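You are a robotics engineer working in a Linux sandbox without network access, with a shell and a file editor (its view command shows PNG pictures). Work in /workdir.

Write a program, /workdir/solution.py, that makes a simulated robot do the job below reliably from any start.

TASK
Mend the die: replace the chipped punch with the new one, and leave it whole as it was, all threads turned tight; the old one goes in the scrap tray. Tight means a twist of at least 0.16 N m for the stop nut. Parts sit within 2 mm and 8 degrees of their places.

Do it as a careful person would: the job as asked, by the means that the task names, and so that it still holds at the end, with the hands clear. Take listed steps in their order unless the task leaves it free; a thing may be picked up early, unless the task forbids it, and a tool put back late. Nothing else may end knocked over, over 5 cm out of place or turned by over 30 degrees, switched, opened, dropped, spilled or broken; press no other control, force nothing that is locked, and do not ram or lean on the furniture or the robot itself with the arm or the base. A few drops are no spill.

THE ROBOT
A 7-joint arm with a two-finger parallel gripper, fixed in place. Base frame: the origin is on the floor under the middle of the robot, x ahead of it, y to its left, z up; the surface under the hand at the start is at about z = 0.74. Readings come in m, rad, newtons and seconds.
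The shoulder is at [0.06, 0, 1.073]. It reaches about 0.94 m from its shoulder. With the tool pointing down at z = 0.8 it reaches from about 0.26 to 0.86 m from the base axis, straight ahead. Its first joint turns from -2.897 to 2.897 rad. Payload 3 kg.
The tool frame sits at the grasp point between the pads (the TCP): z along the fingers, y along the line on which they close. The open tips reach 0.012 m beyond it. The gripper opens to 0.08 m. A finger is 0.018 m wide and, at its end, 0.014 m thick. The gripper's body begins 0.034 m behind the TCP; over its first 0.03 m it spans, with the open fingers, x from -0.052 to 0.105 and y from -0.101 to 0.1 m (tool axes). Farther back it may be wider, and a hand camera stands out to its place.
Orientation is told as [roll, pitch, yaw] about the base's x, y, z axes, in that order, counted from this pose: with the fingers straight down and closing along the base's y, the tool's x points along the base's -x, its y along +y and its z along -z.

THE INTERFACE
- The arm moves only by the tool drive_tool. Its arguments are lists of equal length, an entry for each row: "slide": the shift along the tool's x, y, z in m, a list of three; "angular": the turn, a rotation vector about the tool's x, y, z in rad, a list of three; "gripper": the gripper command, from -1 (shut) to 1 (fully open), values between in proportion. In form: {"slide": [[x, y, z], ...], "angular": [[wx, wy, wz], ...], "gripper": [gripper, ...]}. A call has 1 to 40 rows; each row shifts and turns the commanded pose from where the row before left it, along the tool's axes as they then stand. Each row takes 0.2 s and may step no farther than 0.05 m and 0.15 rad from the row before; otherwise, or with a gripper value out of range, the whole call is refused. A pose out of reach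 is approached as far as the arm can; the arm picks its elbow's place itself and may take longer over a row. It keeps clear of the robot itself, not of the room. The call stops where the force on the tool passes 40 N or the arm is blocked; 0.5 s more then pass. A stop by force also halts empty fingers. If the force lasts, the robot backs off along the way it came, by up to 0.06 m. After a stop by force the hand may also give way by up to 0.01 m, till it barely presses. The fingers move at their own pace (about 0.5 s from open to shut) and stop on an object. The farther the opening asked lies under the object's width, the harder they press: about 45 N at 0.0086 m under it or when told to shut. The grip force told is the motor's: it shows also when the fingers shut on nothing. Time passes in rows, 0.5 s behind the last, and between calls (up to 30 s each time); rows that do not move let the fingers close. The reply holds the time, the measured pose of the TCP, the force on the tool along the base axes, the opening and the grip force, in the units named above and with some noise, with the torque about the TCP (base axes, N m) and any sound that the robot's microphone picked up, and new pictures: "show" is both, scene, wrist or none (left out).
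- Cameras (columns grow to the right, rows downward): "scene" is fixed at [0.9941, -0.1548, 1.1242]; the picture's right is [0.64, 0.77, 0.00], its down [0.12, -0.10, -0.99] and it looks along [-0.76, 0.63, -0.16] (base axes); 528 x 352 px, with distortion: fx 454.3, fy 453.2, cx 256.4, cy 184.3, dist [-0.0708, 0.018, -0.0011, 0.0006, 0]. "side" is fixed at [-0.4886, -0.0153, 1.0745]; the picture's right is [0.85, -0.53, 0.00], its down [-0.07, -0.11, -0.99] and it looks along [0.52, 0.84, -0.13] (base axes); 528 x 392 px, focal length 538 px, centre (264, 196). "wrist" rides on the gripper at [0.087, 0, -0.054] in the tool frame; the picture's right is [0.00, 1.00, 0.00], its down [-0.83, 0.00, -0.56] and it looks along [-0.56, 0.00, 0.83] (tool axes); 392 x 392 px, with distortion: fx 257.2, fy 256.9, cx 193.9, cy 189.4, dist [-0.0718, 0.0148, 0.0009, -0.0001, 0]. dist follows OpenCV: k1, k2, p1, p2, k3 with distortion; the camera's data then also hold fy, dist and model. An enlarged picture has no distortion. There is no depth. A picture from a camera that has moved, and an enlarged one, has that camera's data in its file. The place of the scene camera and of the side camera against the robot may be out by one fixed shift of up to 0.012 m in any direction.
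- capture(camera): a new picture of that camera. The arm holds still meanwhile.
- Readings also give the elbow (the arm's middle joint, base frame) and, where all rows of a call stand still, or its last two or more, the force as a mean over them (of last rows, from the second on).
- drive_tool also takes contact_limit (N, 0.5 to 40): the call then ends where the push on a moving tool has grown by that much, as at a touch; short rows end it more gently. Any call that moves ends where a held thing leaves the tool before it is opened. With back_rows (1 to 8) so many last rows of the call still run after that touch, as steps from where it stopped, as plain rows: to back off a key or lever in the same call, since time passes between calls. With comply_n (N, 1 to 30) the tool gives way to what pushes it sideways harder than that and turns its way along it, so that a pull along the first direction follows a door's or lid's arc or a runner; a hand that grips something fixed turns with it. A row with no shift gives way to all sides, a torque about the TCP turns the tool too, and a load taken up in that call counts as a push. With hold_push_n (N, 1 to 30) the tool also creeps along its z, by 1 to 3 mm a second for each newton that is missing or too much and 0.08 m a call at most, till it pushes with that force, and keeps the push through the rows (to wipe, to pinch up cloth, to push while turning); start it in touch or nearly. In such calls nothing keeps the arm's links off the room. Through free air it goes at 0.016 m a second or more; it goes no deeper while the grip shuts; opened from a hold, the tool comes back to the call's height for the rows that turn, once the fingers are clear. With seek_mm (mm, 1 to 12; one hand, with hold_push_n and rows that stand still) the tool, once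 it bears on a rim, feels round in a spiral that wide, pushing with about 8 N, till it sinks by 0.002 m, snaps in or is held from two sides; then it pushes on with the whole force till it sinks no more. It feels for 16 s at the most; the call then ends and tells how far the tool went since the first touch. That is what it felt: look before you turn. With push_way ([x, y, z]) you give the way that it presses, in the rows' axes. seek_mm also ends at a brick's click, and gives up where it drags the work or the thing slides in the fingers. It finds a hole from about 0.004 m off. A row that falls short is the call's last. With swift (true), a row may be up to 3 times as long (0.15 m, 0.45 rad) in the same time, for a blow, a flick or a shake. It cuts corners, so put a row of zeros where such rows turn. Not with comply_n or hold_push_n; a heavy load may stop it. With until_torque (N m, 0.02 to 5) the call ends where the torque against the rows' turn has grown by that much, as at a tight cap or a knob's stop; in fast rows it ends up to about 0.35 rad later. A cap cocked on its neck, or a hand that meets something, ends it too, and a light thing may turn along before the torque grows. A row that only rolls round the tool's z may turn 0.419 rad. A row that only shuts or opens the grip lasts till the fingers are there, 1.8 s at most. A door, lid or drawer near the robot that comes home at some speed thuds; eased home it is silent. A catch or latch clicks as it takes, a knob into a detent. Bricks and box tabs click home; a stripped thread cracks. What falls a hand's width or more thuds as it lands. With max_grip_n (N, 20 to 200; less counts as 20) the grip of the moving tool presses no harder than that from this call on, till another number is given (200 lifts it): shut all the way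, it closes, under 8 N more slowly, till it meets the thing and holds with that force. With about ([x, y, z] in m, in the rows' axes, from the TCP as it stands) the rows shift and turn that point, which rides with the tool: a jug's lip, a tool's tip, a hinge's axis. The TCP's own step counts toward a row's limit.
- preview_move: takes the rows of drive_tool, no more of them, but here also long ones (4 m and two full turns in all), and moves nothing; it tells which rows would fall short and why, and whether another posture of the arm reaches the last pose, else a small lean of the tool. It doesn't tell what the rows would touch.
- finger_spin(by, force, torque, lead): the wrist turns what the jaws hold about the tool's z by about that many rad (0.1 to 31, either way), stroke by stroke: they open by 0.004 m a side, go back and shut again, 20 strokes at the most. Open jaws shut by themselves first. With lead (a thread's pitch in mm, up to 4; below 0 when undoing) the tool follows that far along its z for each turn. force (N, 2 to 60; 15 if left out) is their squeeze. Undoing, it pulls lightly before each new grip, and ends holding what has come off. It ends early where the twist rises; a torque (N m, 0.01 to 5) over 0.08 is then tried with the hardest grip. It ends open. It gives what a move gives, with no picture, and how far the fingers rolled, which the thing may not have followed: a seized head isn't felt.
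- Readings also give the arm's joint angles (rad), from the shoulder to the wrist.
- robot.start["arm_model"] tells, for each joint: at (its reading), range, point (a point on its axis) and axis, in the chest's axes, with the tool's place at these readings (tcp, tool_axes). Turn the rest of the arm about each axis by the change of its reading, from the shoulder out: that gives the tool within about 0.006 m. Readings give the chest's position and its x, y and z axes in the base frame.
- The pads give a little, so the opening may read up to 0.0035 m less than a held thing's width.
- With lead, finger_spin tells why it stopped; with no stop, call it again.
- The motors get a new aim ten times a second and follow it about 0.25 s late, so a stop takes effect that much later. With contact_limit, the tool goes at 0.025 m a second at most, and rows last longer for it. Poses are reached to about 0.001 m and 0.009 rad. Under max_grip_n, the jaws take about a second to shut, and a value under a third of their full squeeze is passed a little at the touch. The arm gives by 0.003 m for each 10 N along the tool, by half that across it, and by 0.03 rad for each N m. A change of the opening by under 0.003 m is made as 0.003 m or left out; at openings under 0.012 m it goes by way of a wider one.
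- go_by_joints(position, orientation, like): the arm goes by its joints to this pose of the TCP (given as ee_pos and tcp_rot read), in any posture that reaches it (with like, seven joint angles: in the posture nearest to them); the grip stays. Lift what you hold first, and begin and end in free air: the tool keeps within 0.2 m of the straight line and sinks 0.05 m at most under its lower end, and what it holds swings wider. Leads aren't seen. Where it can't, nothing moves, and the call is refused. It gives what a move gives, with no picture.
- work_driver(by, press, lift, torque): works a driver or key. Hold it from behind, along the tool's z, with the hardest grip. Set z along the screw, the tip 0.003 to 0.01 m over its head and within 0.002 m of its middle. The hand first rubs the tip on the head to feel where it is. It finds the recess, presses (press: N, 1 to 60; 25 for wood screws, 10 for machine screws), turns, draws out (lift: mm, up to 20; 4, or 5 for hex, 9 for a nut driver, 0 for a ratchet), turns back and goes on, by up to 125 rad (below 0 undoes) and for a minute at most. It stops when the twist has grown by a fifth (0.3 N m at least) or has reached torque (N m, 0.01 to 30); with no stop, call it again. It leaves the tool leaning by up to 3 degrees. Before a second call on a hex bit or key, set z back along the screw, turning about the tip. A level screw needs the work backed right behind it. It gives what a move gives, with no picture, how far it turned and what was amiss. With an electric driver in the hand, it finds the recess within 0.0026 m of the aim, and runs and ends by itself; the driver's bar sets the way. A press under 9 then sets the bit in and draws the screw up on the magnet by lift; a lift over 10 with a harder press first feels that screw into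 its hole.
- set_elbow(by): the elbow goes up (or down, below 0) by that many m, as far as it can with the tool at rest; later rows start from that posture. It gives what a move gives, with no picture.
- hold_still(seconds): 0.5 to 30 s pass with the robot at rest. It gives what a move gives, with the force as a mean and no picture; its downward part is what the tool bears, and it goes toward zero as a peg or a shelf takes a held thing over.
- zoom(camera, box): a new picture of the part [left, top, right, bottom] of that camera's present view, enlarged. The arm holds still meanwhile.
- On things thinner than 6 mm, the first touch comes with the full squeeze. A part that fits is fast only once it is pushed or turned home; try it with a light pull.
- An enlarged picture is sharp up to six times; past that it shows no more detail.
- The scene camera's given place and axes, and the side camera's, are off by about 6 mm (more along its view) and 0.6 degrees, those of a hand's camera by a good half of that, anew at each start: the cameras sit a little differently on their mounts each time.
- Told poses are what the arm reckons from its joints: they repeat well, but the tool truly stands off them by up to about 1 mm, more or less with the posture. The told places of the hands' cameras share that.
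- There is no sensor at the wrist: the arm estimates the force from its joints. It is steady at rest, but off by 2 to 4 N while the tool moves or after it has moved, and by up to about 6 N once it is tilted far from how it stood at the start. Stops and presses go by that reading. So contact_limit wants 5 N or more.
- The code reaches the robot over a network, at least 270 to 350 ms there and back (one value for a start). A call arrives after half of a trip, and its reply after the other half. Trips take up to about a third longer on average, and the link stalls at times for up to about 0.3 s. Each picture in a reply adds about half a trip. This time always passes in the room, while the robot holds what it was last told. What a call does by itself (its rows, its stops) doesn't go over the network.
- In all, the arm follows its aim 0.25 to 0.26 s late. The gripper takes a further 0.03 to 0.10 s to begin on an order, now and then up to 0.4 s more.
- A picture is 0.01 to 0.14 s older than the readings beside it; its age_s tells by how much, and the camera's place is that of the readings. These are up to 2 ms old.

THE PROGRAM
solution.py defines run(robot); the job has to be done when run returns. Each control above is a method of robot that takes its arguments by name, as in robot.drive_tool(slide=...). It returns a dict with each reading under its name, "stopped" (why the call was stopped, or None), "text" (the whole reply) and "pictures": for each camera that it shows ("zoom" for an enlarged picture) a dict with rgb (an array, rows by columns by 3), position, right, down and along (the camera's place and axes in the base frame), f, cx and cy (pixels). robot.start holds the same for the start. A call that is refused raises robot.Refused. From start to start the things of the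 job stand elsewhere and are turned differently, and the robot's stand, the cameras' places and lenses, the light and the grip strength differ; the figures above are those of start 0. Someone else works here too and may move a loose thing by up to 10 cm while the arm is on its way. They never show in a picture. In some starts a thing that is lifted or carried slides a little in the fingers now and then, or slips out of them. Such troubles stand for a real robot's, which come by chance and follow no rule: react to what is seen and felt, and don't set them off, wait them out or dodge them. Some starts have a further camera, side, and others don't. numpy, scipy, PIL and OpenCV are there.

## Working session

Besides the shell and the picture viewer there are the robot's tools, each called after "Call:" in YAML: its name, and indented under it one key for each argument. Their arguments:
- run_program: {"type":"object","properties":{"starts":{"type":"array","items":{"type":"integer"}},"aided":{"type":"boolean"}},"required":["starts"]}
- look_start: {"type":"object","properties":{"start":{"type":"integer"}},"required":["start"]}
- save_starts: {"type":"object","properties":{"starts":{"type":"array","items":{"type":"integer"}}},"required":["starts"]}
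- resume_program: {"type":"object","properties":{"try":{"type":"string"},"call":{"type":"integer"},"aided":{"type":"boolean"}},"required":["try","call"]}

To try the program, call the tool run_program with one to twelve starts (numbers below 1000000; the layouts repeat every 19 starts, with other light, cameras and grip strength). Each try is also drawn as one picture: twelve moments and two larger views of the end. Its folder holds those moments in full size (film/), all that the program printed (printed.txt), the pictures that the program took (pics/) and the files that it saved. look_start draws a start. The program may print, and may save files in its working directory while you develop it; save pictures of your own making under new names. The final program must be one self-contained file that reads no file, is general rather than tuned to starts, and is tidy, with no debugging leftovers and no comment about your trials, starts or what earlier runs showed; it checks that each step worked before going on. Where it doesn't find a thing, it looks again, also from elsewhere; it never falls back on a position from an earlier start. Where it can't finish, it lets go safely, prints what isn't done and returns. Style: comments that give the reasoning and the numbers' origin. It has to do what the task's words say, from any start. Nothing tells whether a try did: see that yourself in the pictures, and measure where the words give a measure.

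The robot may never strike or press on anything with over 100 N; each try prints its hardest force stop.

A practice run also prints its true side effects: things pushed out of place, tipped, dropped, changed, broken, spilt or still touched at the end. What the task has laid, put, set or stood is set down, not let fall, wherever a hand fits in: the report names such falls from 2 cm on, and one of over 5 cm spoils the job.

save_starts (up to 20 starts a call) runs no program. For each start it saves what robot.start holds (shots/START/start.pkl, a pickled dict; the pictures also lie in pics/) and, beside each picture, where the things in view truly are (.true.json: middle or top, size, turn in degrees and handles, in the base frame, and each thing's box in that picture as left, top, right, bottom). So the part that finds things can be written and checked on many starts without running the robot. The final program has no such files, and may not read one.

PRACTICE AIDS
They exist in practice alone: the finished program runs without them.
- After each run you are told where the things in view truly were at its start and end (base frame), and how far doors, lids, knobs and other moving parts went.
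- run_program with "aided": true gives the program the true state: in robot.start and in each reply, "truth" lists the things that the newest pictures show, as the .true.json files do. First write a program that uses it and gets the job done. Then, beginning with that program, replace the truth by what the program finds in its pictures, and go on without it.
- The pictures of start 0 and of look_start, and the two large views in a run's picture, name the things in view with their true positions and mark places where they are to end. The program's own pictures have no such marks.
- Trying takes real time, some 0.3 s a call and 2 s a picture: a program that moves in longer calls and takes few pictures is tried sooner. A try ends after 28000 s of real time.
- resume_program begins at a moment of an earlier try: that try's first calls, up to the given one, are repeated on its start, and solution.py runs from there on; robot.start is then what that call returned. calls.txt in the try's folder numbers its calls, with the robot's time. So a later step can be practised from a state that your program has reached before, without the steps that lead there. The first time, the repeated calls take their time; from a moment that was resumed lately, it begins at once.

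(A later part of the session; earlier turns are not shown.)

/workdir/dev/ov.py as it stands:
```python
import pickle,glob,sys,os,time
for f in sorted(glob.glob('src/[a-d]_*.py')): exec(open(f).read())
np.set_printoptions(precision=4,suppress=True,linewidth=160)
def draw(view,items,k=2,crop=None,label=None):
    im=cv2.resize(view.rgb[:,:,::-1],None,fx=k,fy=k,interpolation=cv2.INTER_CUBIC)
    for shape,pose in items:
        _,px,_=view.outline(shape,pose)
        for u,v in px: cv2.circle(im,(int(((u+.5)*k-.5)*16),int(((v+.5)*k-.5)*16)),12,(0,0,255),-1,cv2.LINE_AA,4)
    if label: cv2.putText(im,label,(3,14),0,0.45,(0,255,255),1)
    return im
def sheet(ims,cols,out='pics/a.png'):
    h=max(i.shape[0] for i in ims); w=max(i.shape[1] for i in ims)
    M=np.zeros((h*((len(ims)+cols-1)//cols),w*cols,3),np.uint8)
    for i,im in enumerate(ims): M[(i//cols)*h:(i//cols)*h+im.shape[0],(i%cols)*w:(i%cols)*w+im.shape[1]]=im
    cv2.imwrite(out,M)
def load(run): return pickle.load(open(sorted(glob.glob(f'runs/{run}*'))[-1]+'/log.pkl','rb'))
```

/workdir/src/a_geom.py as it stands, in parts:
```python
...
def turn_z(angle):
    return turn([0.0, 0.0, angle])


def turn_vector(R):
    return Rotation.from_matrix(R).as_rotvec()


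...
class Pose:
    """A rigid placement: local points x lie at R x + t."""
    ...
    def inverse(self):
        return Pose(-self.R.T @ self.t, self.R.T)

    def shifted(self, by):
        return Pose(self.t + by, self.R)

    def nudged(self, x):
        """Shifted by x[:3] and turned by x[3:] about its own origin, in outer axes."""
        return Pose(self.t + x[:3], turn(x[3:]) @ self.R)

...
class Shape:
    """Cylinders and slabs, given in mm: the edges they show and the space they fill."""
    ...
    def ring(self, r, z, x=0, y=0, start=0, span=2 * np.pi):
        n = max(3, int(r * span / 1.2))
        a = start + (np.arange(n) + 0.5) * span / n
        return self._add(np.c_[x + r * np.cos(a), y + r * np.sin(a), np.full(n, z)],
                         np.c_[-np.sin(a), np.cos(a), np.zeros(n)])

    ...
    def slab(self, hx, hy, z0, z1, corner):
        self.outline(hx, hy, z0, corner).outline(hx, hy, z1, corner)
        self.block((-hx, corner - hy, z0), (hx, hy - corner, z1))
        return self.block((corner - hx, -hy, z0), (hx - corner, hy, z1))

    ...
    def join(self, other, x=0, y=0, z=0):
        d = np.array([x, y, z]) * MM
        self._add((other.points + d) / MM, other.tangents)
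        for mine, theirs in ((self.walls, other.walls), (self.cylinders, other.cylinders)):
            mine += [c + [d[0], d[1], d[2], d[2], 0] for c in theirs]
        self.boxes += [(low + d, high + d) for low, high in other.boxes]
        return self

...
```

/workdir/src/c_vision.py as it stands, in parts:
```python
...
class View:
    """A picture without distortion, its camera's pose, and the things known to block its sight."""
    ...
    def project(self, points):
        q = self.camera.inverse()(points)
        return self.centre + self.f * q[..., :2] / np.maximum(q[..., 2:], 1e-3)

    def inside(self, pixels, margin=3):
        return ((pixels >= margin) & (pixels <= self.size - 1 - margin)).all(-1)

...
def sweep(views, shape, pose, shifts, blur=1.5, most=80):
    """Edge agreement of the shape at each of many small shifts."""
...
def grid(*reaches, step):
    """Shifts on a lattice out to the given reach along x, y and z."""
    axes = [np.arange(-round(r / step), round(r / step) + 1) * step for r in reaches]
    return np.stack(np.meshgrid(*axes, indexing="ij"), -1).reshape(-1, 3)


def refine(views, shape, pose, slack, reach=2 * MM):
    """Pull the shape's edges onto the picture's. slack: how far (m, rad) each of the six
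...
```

```bash
cd /workdir; cat > src/b_parts.py <<'E'


# ---------------------------------------------------------------- the parts
# Sizes in mm, measured in enlarged hand-camera pictures. Each part's origin is the middle of
# its underside. The die's x runs from post to post and its y away from the robot.

POST = 52
NUT = Shape().rod(13.9, 3.2, 13).rod(8, 0, 3.2, bevels=(0, None)).ring(4.3, 13).ring(4.3, 0)
PAD = Shape().rod(17, 0, 12, bevels=(0, 0.8)).ring(13.5, 0)
PUNCH = Shape().rod(12.5, 22, 36, bevels=(0, 0.8)).rod(7.5, 0, 22, bevels=(0.8, None))
PLATE = (Shape().slab(68, 20, 0.2, 10.1, 6).rod(10, 10, 34, bevels=(0, 1.3))
         .ring(7.5, 10, POST).ring(7.5, 10, -POST))
FRAME = Shape().slab(91.7, 40, 0, 17, 3).slab(68, 20, 58.2, 68.3, 6)
for _x in (-1, 1):
    FRAME.rod(7, 68, 101, _x * POST, bevels=(None, 0)).rod(4, 101, 114, _x * POST, bevels=(None, 0.8))
    FRAME.cylinders.append(np.array([_x * POST, 0, 17, 58, 12.5]) * MM)  # spring
    FRAME.ring(5.5, 22, _x * 80, 27).ring(5.5, 22, _x * 80, -27)  # bolt heads
FRAME.cylinders.append(np.array([0, 0, 17, 40, 18]) * MM)  # die ring
WHOLE = Shape().join(FRAME).join(PAD, z=78).join(PLATE, z=90).join(NUT, POST, z=101).join(NUT, -POST, z=101)
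E
cat > dev/t3.py <<'E'
exec(open('dev/ov.py').read())
def handeye(told,seen,start):
    def res(x):
        m=Pose().nudged(x[:6]); d=start.nudged(np.r_[x[6:9],0,0,x[9]]); r=[x[:3]/0.004,x[3:6]/0.007]
        for c,s in zip(told,seen):
            e=c*m*c.inverse()*s
            r+=[(e([0,0,0.1])-d([0,0,0.1]))/0.0004,turn_vector(e.R@d.R.T)/0.003]
        return np.concatenate(r)
    s=least_squares(res,np.zeros(10),x_scale=0.001); return s
for st,c,yaw in [(4,(0.6095,0.46),-90),(5,(0.6595,0.41),-90),(11,(0.6595,-0.09),-90),(7,(0.7595,0.21),-90),(12,(0.65,-0.4947),-135)]:
    told=[];seen=[];die=Pose([*c,0.74],turn_z(np.radians(yaw)))
    for e in load(f'011_start{st}'):
        if e['tag']=='calib':
            v=View(e['pic']); sh=WHOLE
            g=grid(0.008,0.008,0.006,step=0.0012); s=sweep([v],sh,die,g,most=200); p=refine([v],sh,die.shifted(g[s.argmax()]),[0.01]*3+[0.03]*3); p=refine([v],sh,p,[0.01]*3+[0.03]*3,0.001)
            told.append(v.told); seen.append(p)
    print('start',st, 'mount nominal',Pose(e['p'],e['R']).inverse()(e['pic']['position']))
    for sel in (range(10),[0,2,5,6,8],[0,2,3,6],[0,2,6],[0,4,6,8]):
        s=handeye([told[i] for i in sel],[seen[i] for i in sel],die)
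        print(np.round(s.x*1000,2))
        if len(sel)==10: r=s.fun[6:].reshape(-1,6); print('  rms mm',np.round(r[:,:3].std(0)*.4,2),'mrad',np.round(r[:,3:].std(0)*3,1))
E
time python3 dev/t3.py
```

```text
start 4 mount nominal [ 0.0871 -0.0009 -0.0544]
[ 2.31  1.73 -1.63 -3.8  -3.75 -1.77  0.06 -0.26 -0.17 -5.43]
  rms mm [0.11 0.12 0.14] mrad [1.  2.6 0.6]
[ 2.21  0.39  0.18 -4.62 -3.28 -3.08  0.02 -0.18 -2.31 -4.13]
[ 2.29  1.26 -1.53 -6.08 -3.69 -3.14  0.09 -0.32 -0.3  -4.31]
[ 2.22  0.24  0.19 -5.1  -3.59 -3.2   0.07 -0.26 -2.37 -4.52]
[ 2.04  1.68 -1.56 -4.31 -1.8  -4.64  0.06 -0.21 -0.19 -1.86]
start 5 mount nominal [ 0.0874 -0.001  -0.0544]
[-1.96 -2.19 -0.58 -5.    1.81  0.94  0.11  0.27 -0.09  0.71]
  rms mm [0.08 0.11 0.26] mrad [1.1 2.3 0.9]
[-1.91 -1.81 -1.12 -5.24  1.65  1.75  0.1   0.29  0.68 -0.41]
[-1.94 -2.47 -0.27 -5.17  1.4   0.7   0.09  0.25 -0.35  0.4 ]
[-1.87 -1.81 -1.15 -4.9   0.97  1.12  0.09  0.25  0.74 -0.19]
[-1.95 -2.12 -0.71 -5.45  1.76  0.5   0.07  0.32  0.2   0.8 ]
start 11 mount nominal [ 0.0871 -0.0015 -0.0543]
[ 3.49 -0.83 -8.   -1.1  -0.79 -2.14  0.11 -0.1  -0.34  1.07]
  rms mm [0.11 0.13 0.18] mrad [1.2 2.8 0.6]
[ 3.58 -4.05 -2.8   0.34 -1.23 -1.84  0.13 -0.08 -6.59  0.31]
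[ 3.53 -1.57 -6.73 -1.01 -0.56 -2.4   0.1   0.05 -1.74  1.34]
[ 3.64 -4.14 -2.9  -0.7  -1.13 -1.8   0.15  0.04 -6.38  0.6 ]
[ 3.77 -0.77 -8.08 -1.43 -2.24 -0.79  0.06 -0.12 -0.16 -1.2 ]
start 7 mount nominal [ 0.0872 -0.0007 -0.0542]
[ 4.31 -0.68 -1.04  3.97  0.48  1.41  0.58  0.43  0.84 -1.67]
  rms mm [0.12 0.18 0.18] mrad [2.9 8.7 1.3]
[ 4.46 -0.68 -0.61  5.38 -0.25 -0.53  0.59  0.57  0.46 -0.15]
[ 4.21 -0.85 -0.59  4.91  1.37 -6.72  0.57  0.49  0.36  5.98]
[ 4.81 -0.68 -0.63  5.48 -2.73 -2.66  0.58  0.54  0.52  0.39]
[ 5.26 -0.15 -1.18  5.57 -4.78  2.87  0.54  0.48  1.26 -5.69]
start 12 mount nominal [ 0.0871 -0.0015 -0.0542]
[-0.6   3.01 -0.4   0.31  4.18 -0.25  0.39  0.04  0.52 -1.21]
  rms mm [0.12 0.16 0.14] mrad [2.5 2.1 1. ]
[-0.41  1.96  1.24  0.57  2.88  2.47  0.4  -0.01 -1.45 -4.3 ]
[-0.38  2.15  0.74 -0.78  2.69  2.38  0.43 -0.03 -0.8  -4.44]
[-0.44  1.84  1.23 -0.5   2.96  2.29  0.45 -0.01 -1.48 -3.97]
[-0.7   2.83 -0.42 -1.04  4.92 -0.63  0.36 -0.01  0.5  -0.1 ]
real	0m12.831s
user	0m12.461s
sys	0m0.857s
```

```bash
cd /workdir; cat > dev/t4.py <<'E'
exec(open('dev/ov.py').read())
ims=[]
for st in (4,5,11,12):
    L=load(f'011_start{st}'); S=[e for e in L if e['tag']=='survey']
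    for e in (S[0],S[1],[e for e in L if e['tag']=='punch'][0]): ims.append(e['pic']['rgb'][:,:,::-1])
print({k:v for k,v in S[0]['pic'].items() if k!='rgb'})
sheet([ims[i*3+j] for j in range(3) for i in range(4)],4)
E
python3 dev/t4.py
```

```text
{'position': array([ 0.4961, -0.3422,  1.1042]), 'right': array([0.7101, 0.7042, 0.0035]), 'down': array([ 0.5811, -0.5886,  0.562 ]), 'along': array([ 0.3978, -0.397 , -0.8272]), 'f': 238.8, 'cx': 193.6, 'cy': 189.6, 'age_s': 0.026}
```

View /workdir/pics/a.png

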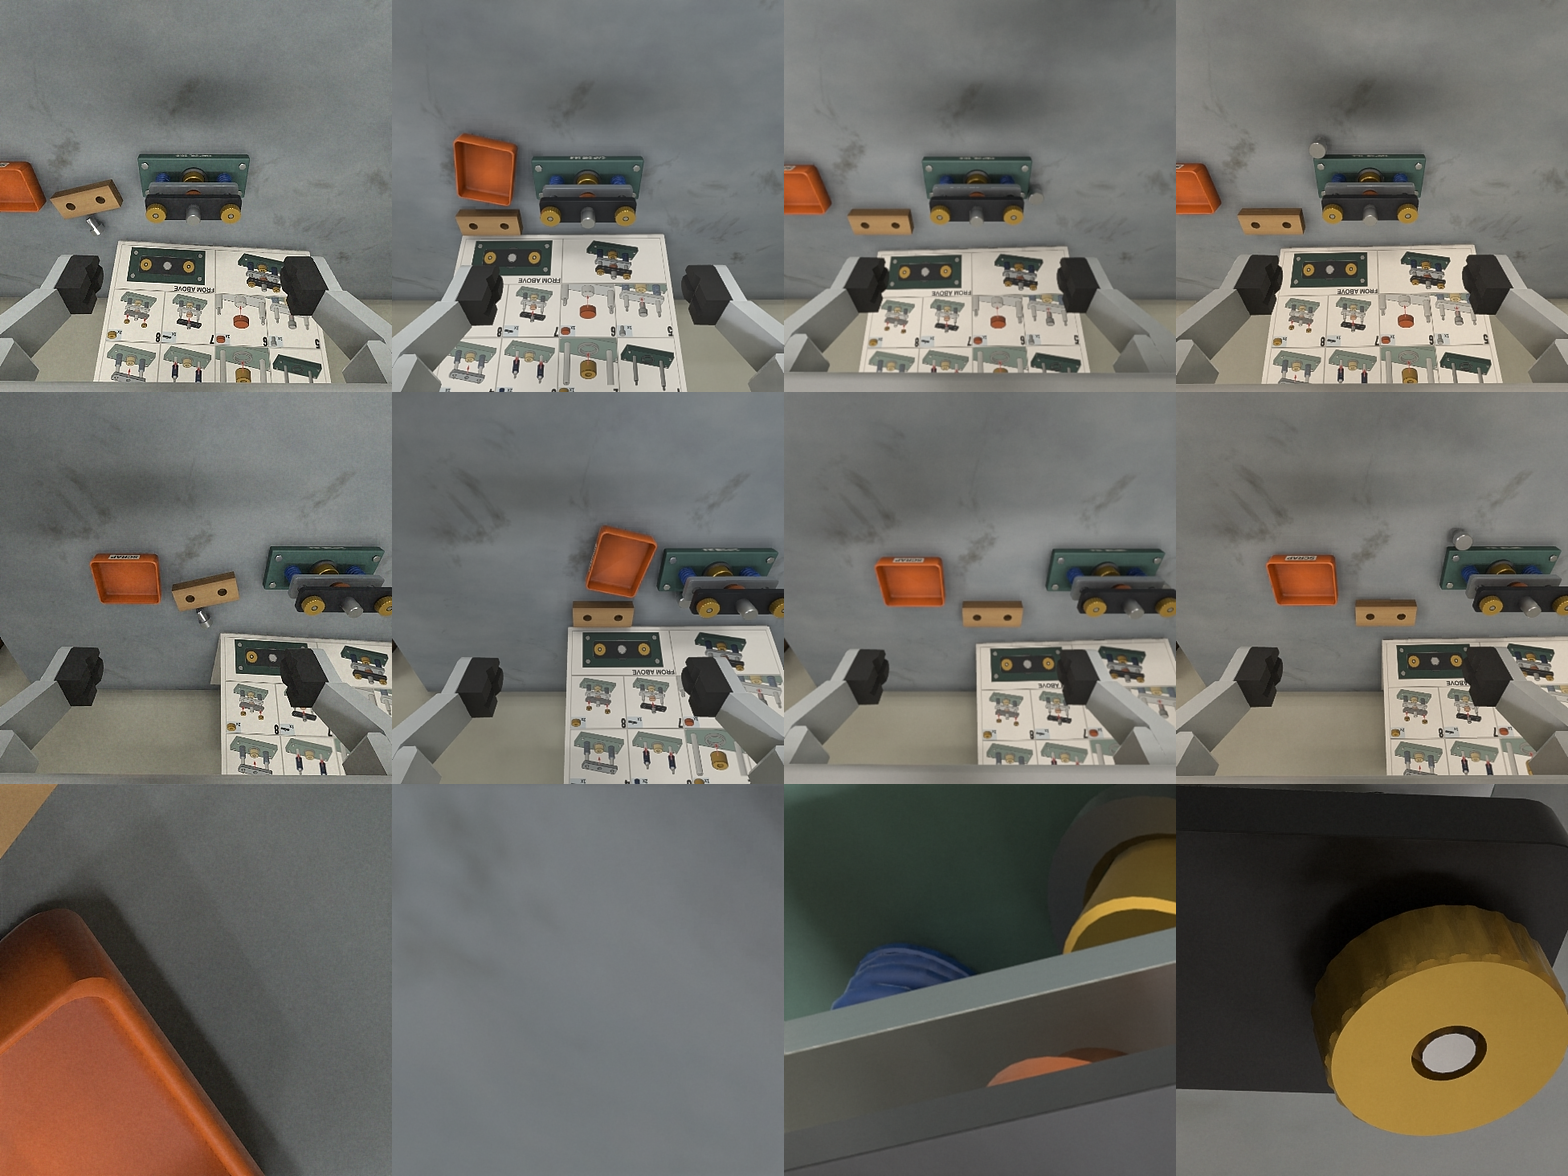

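```bash
cd /workdir; cat > dev/t5.py <<'E'
exec(open('dev/ov.py').read())
import json,collections
S=collections.defaultdict(list)
def samp(v,name,X,ref):
    px=v.project(np.array(X,float))
    if v.inside(px):
        c=v.rgb[int(round(px[1])),int(round(px[0]))]/ref
        h=cv2.cvtColor(np.float32(c)[None,None],cv2.COLOR_RGB2HSV)[0,0]; S[name].append(h)
def ref(v): return np.median(v.rgb.reshape(-1,3),0)
for st,c,yaw in [(4,(0.6095,0.46),-90),(5,(0.6595,0.41),-90),(11,(0.6595,-0.09),-90),(7,(0.7595,0.21),-90),(12,(0.65,-0.4947),-135)]:
    L=load(f'011_start{st}'); die=Pose([*c,0.74],turn_z(np.radians(yaw))); r=ref(View(L[0]['pic'])); print(st,r)
    for e in L:
        if e['tag']=='survey':
            v=View(e['pic']); r=ref(v)
            if v.camera.t[2]<1.05: continue
            for x in(-1,1):
                samp(v,'gold',die([x*0.052,0.008,0.114]),r); samp(v,'green',die([x*0.06,-0.032,0.018]),r); samp(v,'black',die([x*0.026,0,0.1]),r); samp(v,'table',die([x*0.05,-0.1,0]),r)
            for t in e['truth']:
                if t['name']=='die scrap': samp(v,'tray',t['top'],r)
                if t['name']=='punch stand': samp(v,'stand',np.array(t['centre'])+[0,0,0.011],r)
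                if t['name']=='die leaflet': samp(v,'card',np.array(t['centre']),r)
for e in load('008'):
    v=View(e['pic']); r=np.array([125,130,137.])
    if e['tag'] in('pre pad','left pad'): samp(v,'pad',e['p']-[0,0,0.045],r)
    if e['tag'] in('pre chipped','left chipped'): samp(v,'old',e['p']-[0,0,0.045],r)
    if e['tag'] in('pre punch','left punch'): samp(v,'new',e['p']-[0,0,0.045],r)
for k,a in S.items(): print(k,len(a),*[np.round(np.percentile(np.array(a)[:,i],[5,25,50,75,95]),2) for i in range(3)])
print([tuple(ref(View(pickle.load(open(f'shots/{s}/start.pkl','rb'))['pictures']['scene'])).astype(int).tolist()) for s in range(19)])
E
python3 dev/t5.py
```

```text
4 [122. 126. 123.]
5 [114. 118. 119.]
11 [119. 121. 117.]
7 [122. 127. 125.]
12 [124. 124. 118.]
gold 25 [35.42 38.5  39.28 39.8  40.32] [0.2  0.43 0.58 0.61 0.66] [1.11 1.18 1.27 1.31 1.35]
green 30 [163.5  166.01 167.89 168.81 170.01] [0.19 0.21 0.23 0.24 0.25] [0.69 0.72 0.75 0.78 0.83]
black 30 [ 13.49 151.48 235.64 273.85 293.16] [0.01 0.02 0.03 0.05 0.06] [0.32 0.36 0.37 0.39 0.4 ]
table 30 [ 48.25 198.84 209.31 224.7  260.79] [0.01 0.02 0.03 0.04 0.06] [0.79 0.87 1.12 1.16 1.23]
tray 15 [18.8  19.5  19.82 20.4  27.35] [0.53 0.75 0.78 0.79 0.8 ] [1.07 1.54 1.56 1.58 1.65]
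stand 10 [30.43 30.98 31.42 31.95 32.8 ] [0.44 0.46 0.46 0.46 0.47] [1.32 1.34 1.36 1.4  1.43]
card 2 [25.48 26.26 27.25 28.24 29.02] [0.1  0.1  0.11 0.12 0.12] [1.48 1.56 1.65 1.75 1.83]
pad 4 [20.47 21.17 21.94 22.45 22.52] [0.74 0.76 0.77 0.78 0.78] [0.95 0.98 1.   1.03 1.07]
old 2 [20.37 21.23 22.31 23.38 24.24] [0.58 0.58 0.59 0.59 0.6 ] [0.61 0.64 0.68 0.72 0.75]
new 2 [45.05 45.3  45.62 45.94 46.19] [0.13 0.14 0.15 0.16 0.17] [1.01 1.03 1.06 1.1  1.12]
[(137, 140, 128), (138, 141, 141), (104, 101, 95), (120, 116, 102), (114, 124, 119), (128, 125, 119), (106, 108, 103), (122, 123, 115), (108, 112, 103), (133, 135, 127), (152, 144, 128), (118, 122, 117), (143, 146, 132), (115, 128, 129), (106, 109, 108), (108, 115, 108), (130, 137, 130), (132, 136, 125), (142, 147, 141)]
```

```bash
cd /workdir && ls -la . src dev runs && cat src/a_geom.py src/b_parts.py
```

```text
.:
total 44
drwxr-xr-x  8 agent agent 4096 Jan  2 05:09 .
drwxr-xr-x 22 root  root  4096 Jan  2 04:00 ..
drwxr-xr-x  2 agent agent 4096 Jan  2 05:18 dev
drwxr-xr-x  2 agent agent 4096 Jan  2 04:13 pics
drwxr-xr-x 19 agent agent 4096 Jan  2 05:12 runs
drwxr-xr-x 21 agent agent 4096 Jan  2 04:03 shots
-rw-r--r--  1 agent agent 4908 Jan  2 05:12 solution.py
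drwxr-xr-x  2 agent agent 4096 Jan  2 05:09 src
drwxr-xr-x  3 agent agent 4096 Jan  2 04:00 start0
-rw-r--r--  1 agent agent  751 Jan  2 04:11 summ.py

dev:
total 72
drwxr-xr-x 2 agent agent 4096 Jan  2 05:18 .
drwxr-xr-x 8 agent agent 4096 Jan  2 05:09 ..
-rw-r--r-- 1 agent agent  678 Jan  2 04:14 e1.py
-rw-r--r-- 1 agent agent  641 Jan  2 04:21 e2.py
-rw-r--r-- 1 agent agent  312 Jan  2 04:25 e3.py
-rw-r--r-- 1 agent agent 3653 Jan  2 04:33 e4.py
-rw-r--r-- 1 agent agent 1015 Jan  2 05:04 e5.py
-rw-r--r-- 1 agent agent 1401 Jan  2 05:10 e6.py
-rw-r--r-- 1 agent agent 1296 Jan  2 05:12 e7.py
-rw-r--r-- 1 agent agent  758 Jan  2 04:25 grid.py
-rw-r--r-- 1 agent agent 3612 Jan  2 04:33 lib0.py
-rw-r--r-- 1 agent agent  892 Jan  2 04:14 mont.py
-rw-r--r-- 1 agent agent  945 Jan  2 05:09 ov.py
-rw-r--r-- 1 agent agent  480 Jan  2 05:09 t1.py
-rw-r--r-- 1 agent agent 1823 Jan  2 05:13 t2.py
-rw-r--r-- 1 agent agent 1362 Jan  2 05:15 t3.py
-rw-r--r-- 1 agent agent  347 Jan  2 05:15 t4.py
-rw-r--r-- 1 agent agent 1810 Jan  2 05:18 t5.py

runs:
total 76
drwxr-xr-x 19 agent agent 4096 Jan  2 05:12 .
drwxr-xr-x  8 agent agent 4096 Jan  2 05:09 ..
drwxr-xr-x  4 agent agent 4096 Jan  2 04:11 002_start9
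drwxr-xr-x  4 agent agent 4096 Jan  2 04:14 003_start1
drwxr-xr-x  4 agent agent 4096 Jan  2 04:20 004_start1
drwxr-xr-x  4 agent agent 4096 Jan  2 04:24 005_start1
drwxr-xr-x  4 agent agent 4096 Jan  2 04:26 006_start1
drwxr-xr-x  4 agent agent 4096 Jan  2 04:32 007_start1
drwxr-xr-x  4 agent agent 4096 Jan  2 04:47 008_start1
drwxr-xr-x  4 agent agent 4096 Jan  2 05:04 009_start1
drwxr-xr-x  4 agent agent 4096 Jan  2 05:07 010_start1
drwxr-xr-x  4 agent agent 4096 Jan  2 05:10 011_start0
drwxr-xr-x  4 agent agent 4096 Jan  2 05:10 011_start11
drwxr-xr-x  4 agent agent 4096 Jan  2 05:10 011_start12
drwxr-xr-x  4 agent agent 4096 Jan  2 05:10 011_start4
drwxr-xr-x  4 agent agent 4096 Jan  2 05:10 011_start5
drwxr-xr-x  4 agent agent 4096 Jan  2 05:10 011_start7
drwxr-xr-x  4 agent agent 4096 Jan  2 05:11 012_start0
drwxr-xr-x  4 agent agent 4096 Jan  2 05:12 013_start0

src:
total 28
drwxr-xr-x 2 agent agent 4096 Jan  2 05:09 .
drwxr-xr-x 8 agent agent 4096 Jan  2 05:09 ..
-rw-r--r-- 1 agent agent 6752 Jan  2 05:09 a_geom.py
-rw-r--r-- 1 agent agent 1167 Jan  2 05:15 b_parts.py
-rw-r--r-- 1 agent agent 7762 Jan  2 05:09 c_vision.py
import numpy as np
import cv2
from scipy.optimize import least_squares
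from scipy.spatial.transform import Rotation

MM = 0.001
UP = np.array([0.0, 0.0, 1.0])
TABLE = 0.74


# ---------------------------------------------------------------- geometry

def turn(vector):
    return cv2.Rodrigues(np.asarray(vector, float))[0]


def turn_z(angle):
    return turn([0.0, 0.0, angle])


def turn_vector(R):
    return Rotation.from_matrix(R).as_rotvec()


def wrap(angle, period=2 * np.pi):
    return (angle + period / 2) % period - period / 2


def norm(v):
    return float(np.linalg.norm(v))


def at_height(p, z):
    return np.array([p[0], p[1], z])


class Pose:
    """A rigid placement: local points x lie at R x + t."""

    def __init__(self, t=(0, 0, 0), R=None):
        self.t = np.array(t, float)
        self.R = np.eye(3) if R is None else np.array(R, float)

    def __call__(self, x):
        return np.asarray(x, float) @ self.R.T + self.t

    def __mul__(self, other):
        return Pose(self(other.t), self.R @ other.R)

    def inverse(self):
        return Pose(-self.R.T @ self.t, self.R.T)

    def shifted(self, by):
        return Pose(self.t + by, self.R)

    def nudged(self, x):
        """Shifted by x[:3] and turned by x[3:] about its own origin, in outer axes."""
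        return Pose(self.t + x[:3], turn(x[3:]) @ self.R)

    @property
    def heading(self):
        """Direction of the local y axis, as a turn about the vertical."""
        return float(np.arctan2(-self.R[0, 1], self.R[1, 1]))

    @property
    def tilt(self):
        return float(np.arccos(np.clip(self.R[2, 2], -1, 1)))


class Shape:
    """Cylinders and slabs, given in mm: the edges they show and the space they fill."""

    def __init__(self):
        self.points, self.tangents = np.zeros((0, 3)), np.zeros((0, 3))
        self.walls, self.cylinders, self.boxes = [], [], []

    def _add(self, points, tangents):
        self.points = np.vstack([self.points, points * MM])
        self.tangents = np.vstack([self.tangents, tangents])
        return self

    def ring(self, r, z, x=0, y=0, start=0, span=2 * np.pi):
        n = max(3, int(r * span / 1.2))
        a = start + (np.arange(n) + 0.5) * span / n
        return self._add(np.c_[x + r * np.cos(a), y + r * np.sin(a), np.full(n, z)],
                         np.c_[-np.sin(a), np.cos(a), np.zeros(n)])

    def line(self, a, b):
        a, b = np.array(a, float), np.array(b, float)
        n = max(2, int(norm(b - a) / 2.5))
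        return self._add(a + np.outer((np.arange(n) + 0.5) / n, b - a),
                         np.tile((b - a) / norm(b - a), (n, 1)))

    def outline(self, hx, hy, z, corner):
        for s in (-1, 1):
            self.line((corner - hx, s * hy, z), (hx - corner, s * hy, z))
            self.line((s * hx, corner - hy, z), (s * hx, hy - corner, z))
        for i, (sx, sy) in enumerate(((1, 1), (-1, 1), (-1, -1), (1, -1))):
            self.ring(corner, z, sx * (hx - corner), sy * (hy - corner), i * np.pi / 2, np.pi / 2)
        return self

    def block(self, low, high):
        self.boxes.append((np.array(low) * MM, np.array(high) * MM))
        return self

    def slab(self, hx, hy, z0, z1, corner):
        self.outline(hx, hy, z0, corner).outline(hx, hy, z1, corner)
        self.block((-hx, corner - hy, z0), (hx, hy - corner, z1))
        return self.block((corner - hx, -hy, z0), (hx - corner, hy, z1))

    def rod(self, r, z0, z1, x=0, y=0, bevels=(0, 0)):
        """A cylinder with its two rims; a bevelled rim shows two edges, and None none."""
        self.walls.append(np.array([x, y, z0, z1, r]) * MM)
        inset = [b or 0 for b in bevels]
        self.cylinders.append(np.array([x, y, z0 + inset[0], z1 - inset[1], r]) * MM)
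        for z, inward, bevel in ((z0, 1, bevels[0]), (z1, -1, bevels[1])):
            if bevel is not None:
                self.ring(r - bevel, z, x, y)
            if bevel:
                self.ring(r, z + inward * bevel, x, y)
        return self

    def join(self, other, x=0, y=0, z=0):
        d = np.array([x, y, z]) * MM
        self._add((other.points + d) / MM, other.tangents)
        for mine, theirs in ((self.walls, other.walls), (self.cylinders, other.cylinders)):
            mine += [c + [d[0], d[1], d[2], d[2], 0] for c in theirs]
        self.boxes += [(low + d, high + d) for low, high in other.boxes]
        return self

    def hides(self, points, eye, skin=0.3 * MM):
        """Which points are out of sight from the eye (both in this shape's frame)."""
        d = eye - points
        d[np.abs(d) < 1e-9] = 1e-9
        hidden = np.zeros(len(points), bool)
        for low, high in self.boxes:
            a, b = (low + skin - points) / d, (high - skin - points) / d
            hidden |= np.minimum(a, b).max(1).clip(0) < np.maximum(a, b).min(1).clip(None, 1)
        flat = (d[:, :2] ** 2).sum(1)
        for x, y, z0, z1, r in self.cylinders:
            o = points[:, :2] - [x, y]
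            middle = -(o * d[:, :2]).sum(1) / flat
            half = np.sqrt((middle ** 2 - ((o ** 2).sum(1) - (r - skin) ** 2) / flat).clip(0))
            a, b = (z0 + skin - points[:, 2]) / d[:, 2], (z1 - skin - points[:, 2]) / d[:, 2]
            hidden |= (np.maximum(middle - half, np.minimum(a, b)).clip(0)
                       < np.minimum(middle + half, np.maximum(a, b)).clip(None, 1))
        return hidden

    def edges(self, eye):
        """Points and tangents of the rims and outlines that are in sight from the eye."""
        points, tangents = [self.points], [self.tangents]
        for x, y, z0, z1, r in self.walls:
            d = eye[:2] - [x, y]
            if norm(d) > r:
                z = np.arange(z0 + MM, z1 - 0.7 * MM, MM)
                for side in (-1, 1):
                    a = np.arctan2(d[1], d[0]) + side * np.arccos(r / norm(d))
                    points.append(np.c_[np.tile([x + r * np.cos(a), y + r * np.sin(a)], (len(z), 1)), z])
                    tangents.append(np.tile(UP, (len(z), 1)))
        points, tangents = np.vstack(points), np.vstack(tangents)
        seen = ~self.hides(points, eye)
        return points[seen], tangents[seen]

    def distance(self, points):
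        """How far each point is from the solid (0 inside)."""
        gap = np.full(len(points), np.inf)
        for low, high in self.boxes:
            out = np.maximum(low - points, points - high).clip(0)
            gap = np.minimum(gap, np.linalg.norm(out, axis=1))
        for x, y, z0, z1, r in self.cylinders:
            radial = (np.hypot(points[:, 0] - x, points[:, 1] - y) - r).clip(0)
            axial = np.maximum(z0 - points[:, 2], points[:, 2] - z1).clip(0)
            gap = np.minimum(gap, np.hypot(radial, axial))
        return gap


# ---------------------------------------------------------------- the parts
# Sizes in mm, measured in enlarged hand-camera pictures. Each part's origin is the middle of
# its underside. The die's x runs from post to post and its y away from the robot.

POST = 52
NUT = Shape().rod(13.9, 3.2, 13).rod(8, 0, 3.2, bevels=(0, None)).ring(4.3, 13).ring(4.3, 0)
PAD = Shape().rod(17, 0, 12, bevels=(0, 0.8)).ring(13.5, 0)
PUNCH = Shape().rod(12.5, 22, 36, bevels=(0, 0.8)).rod(7.5, 0, 22, bevels=(0.8, None))
PLATE = (Shape().slab(68, 20, 0.2, 10.1, 6).rod(10, 10, 34, bevels=(0, 1.3))
         .ring(7.5, 10, POST).ring(7.5, 10, -POST))
FRAME = Shape().slab(91.7, 40, 0, 17, 3).slab(68, 20, 58.2, 68.3, 6)
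for _x in (-1, 1):
    FRAME.rod(7, 68, 101, _x * POST, bevels=(None, 0)).rod(4, 101, 114, _x * POST, bevels=(None, 0.8))
    FRAME.cylinders.append(np.array([_x * POST, 0, 17, 58, 12.5]) * MM)  # spring
    FRAME.ring(5.5, 22, _x * 80, 27).ring(5.5, 22, _x * 80, -27)  # bolt heads
FRAME.cylinders.append(np.array([0, 0, 17, 40, 18]) * MM)  # die ring
WHOLE = Shape().join(FRAME).join(PAD, z=78).join(PLATE, z=90).join(NUT, POST, z=101).join(NUT, -POST, z=101)
```

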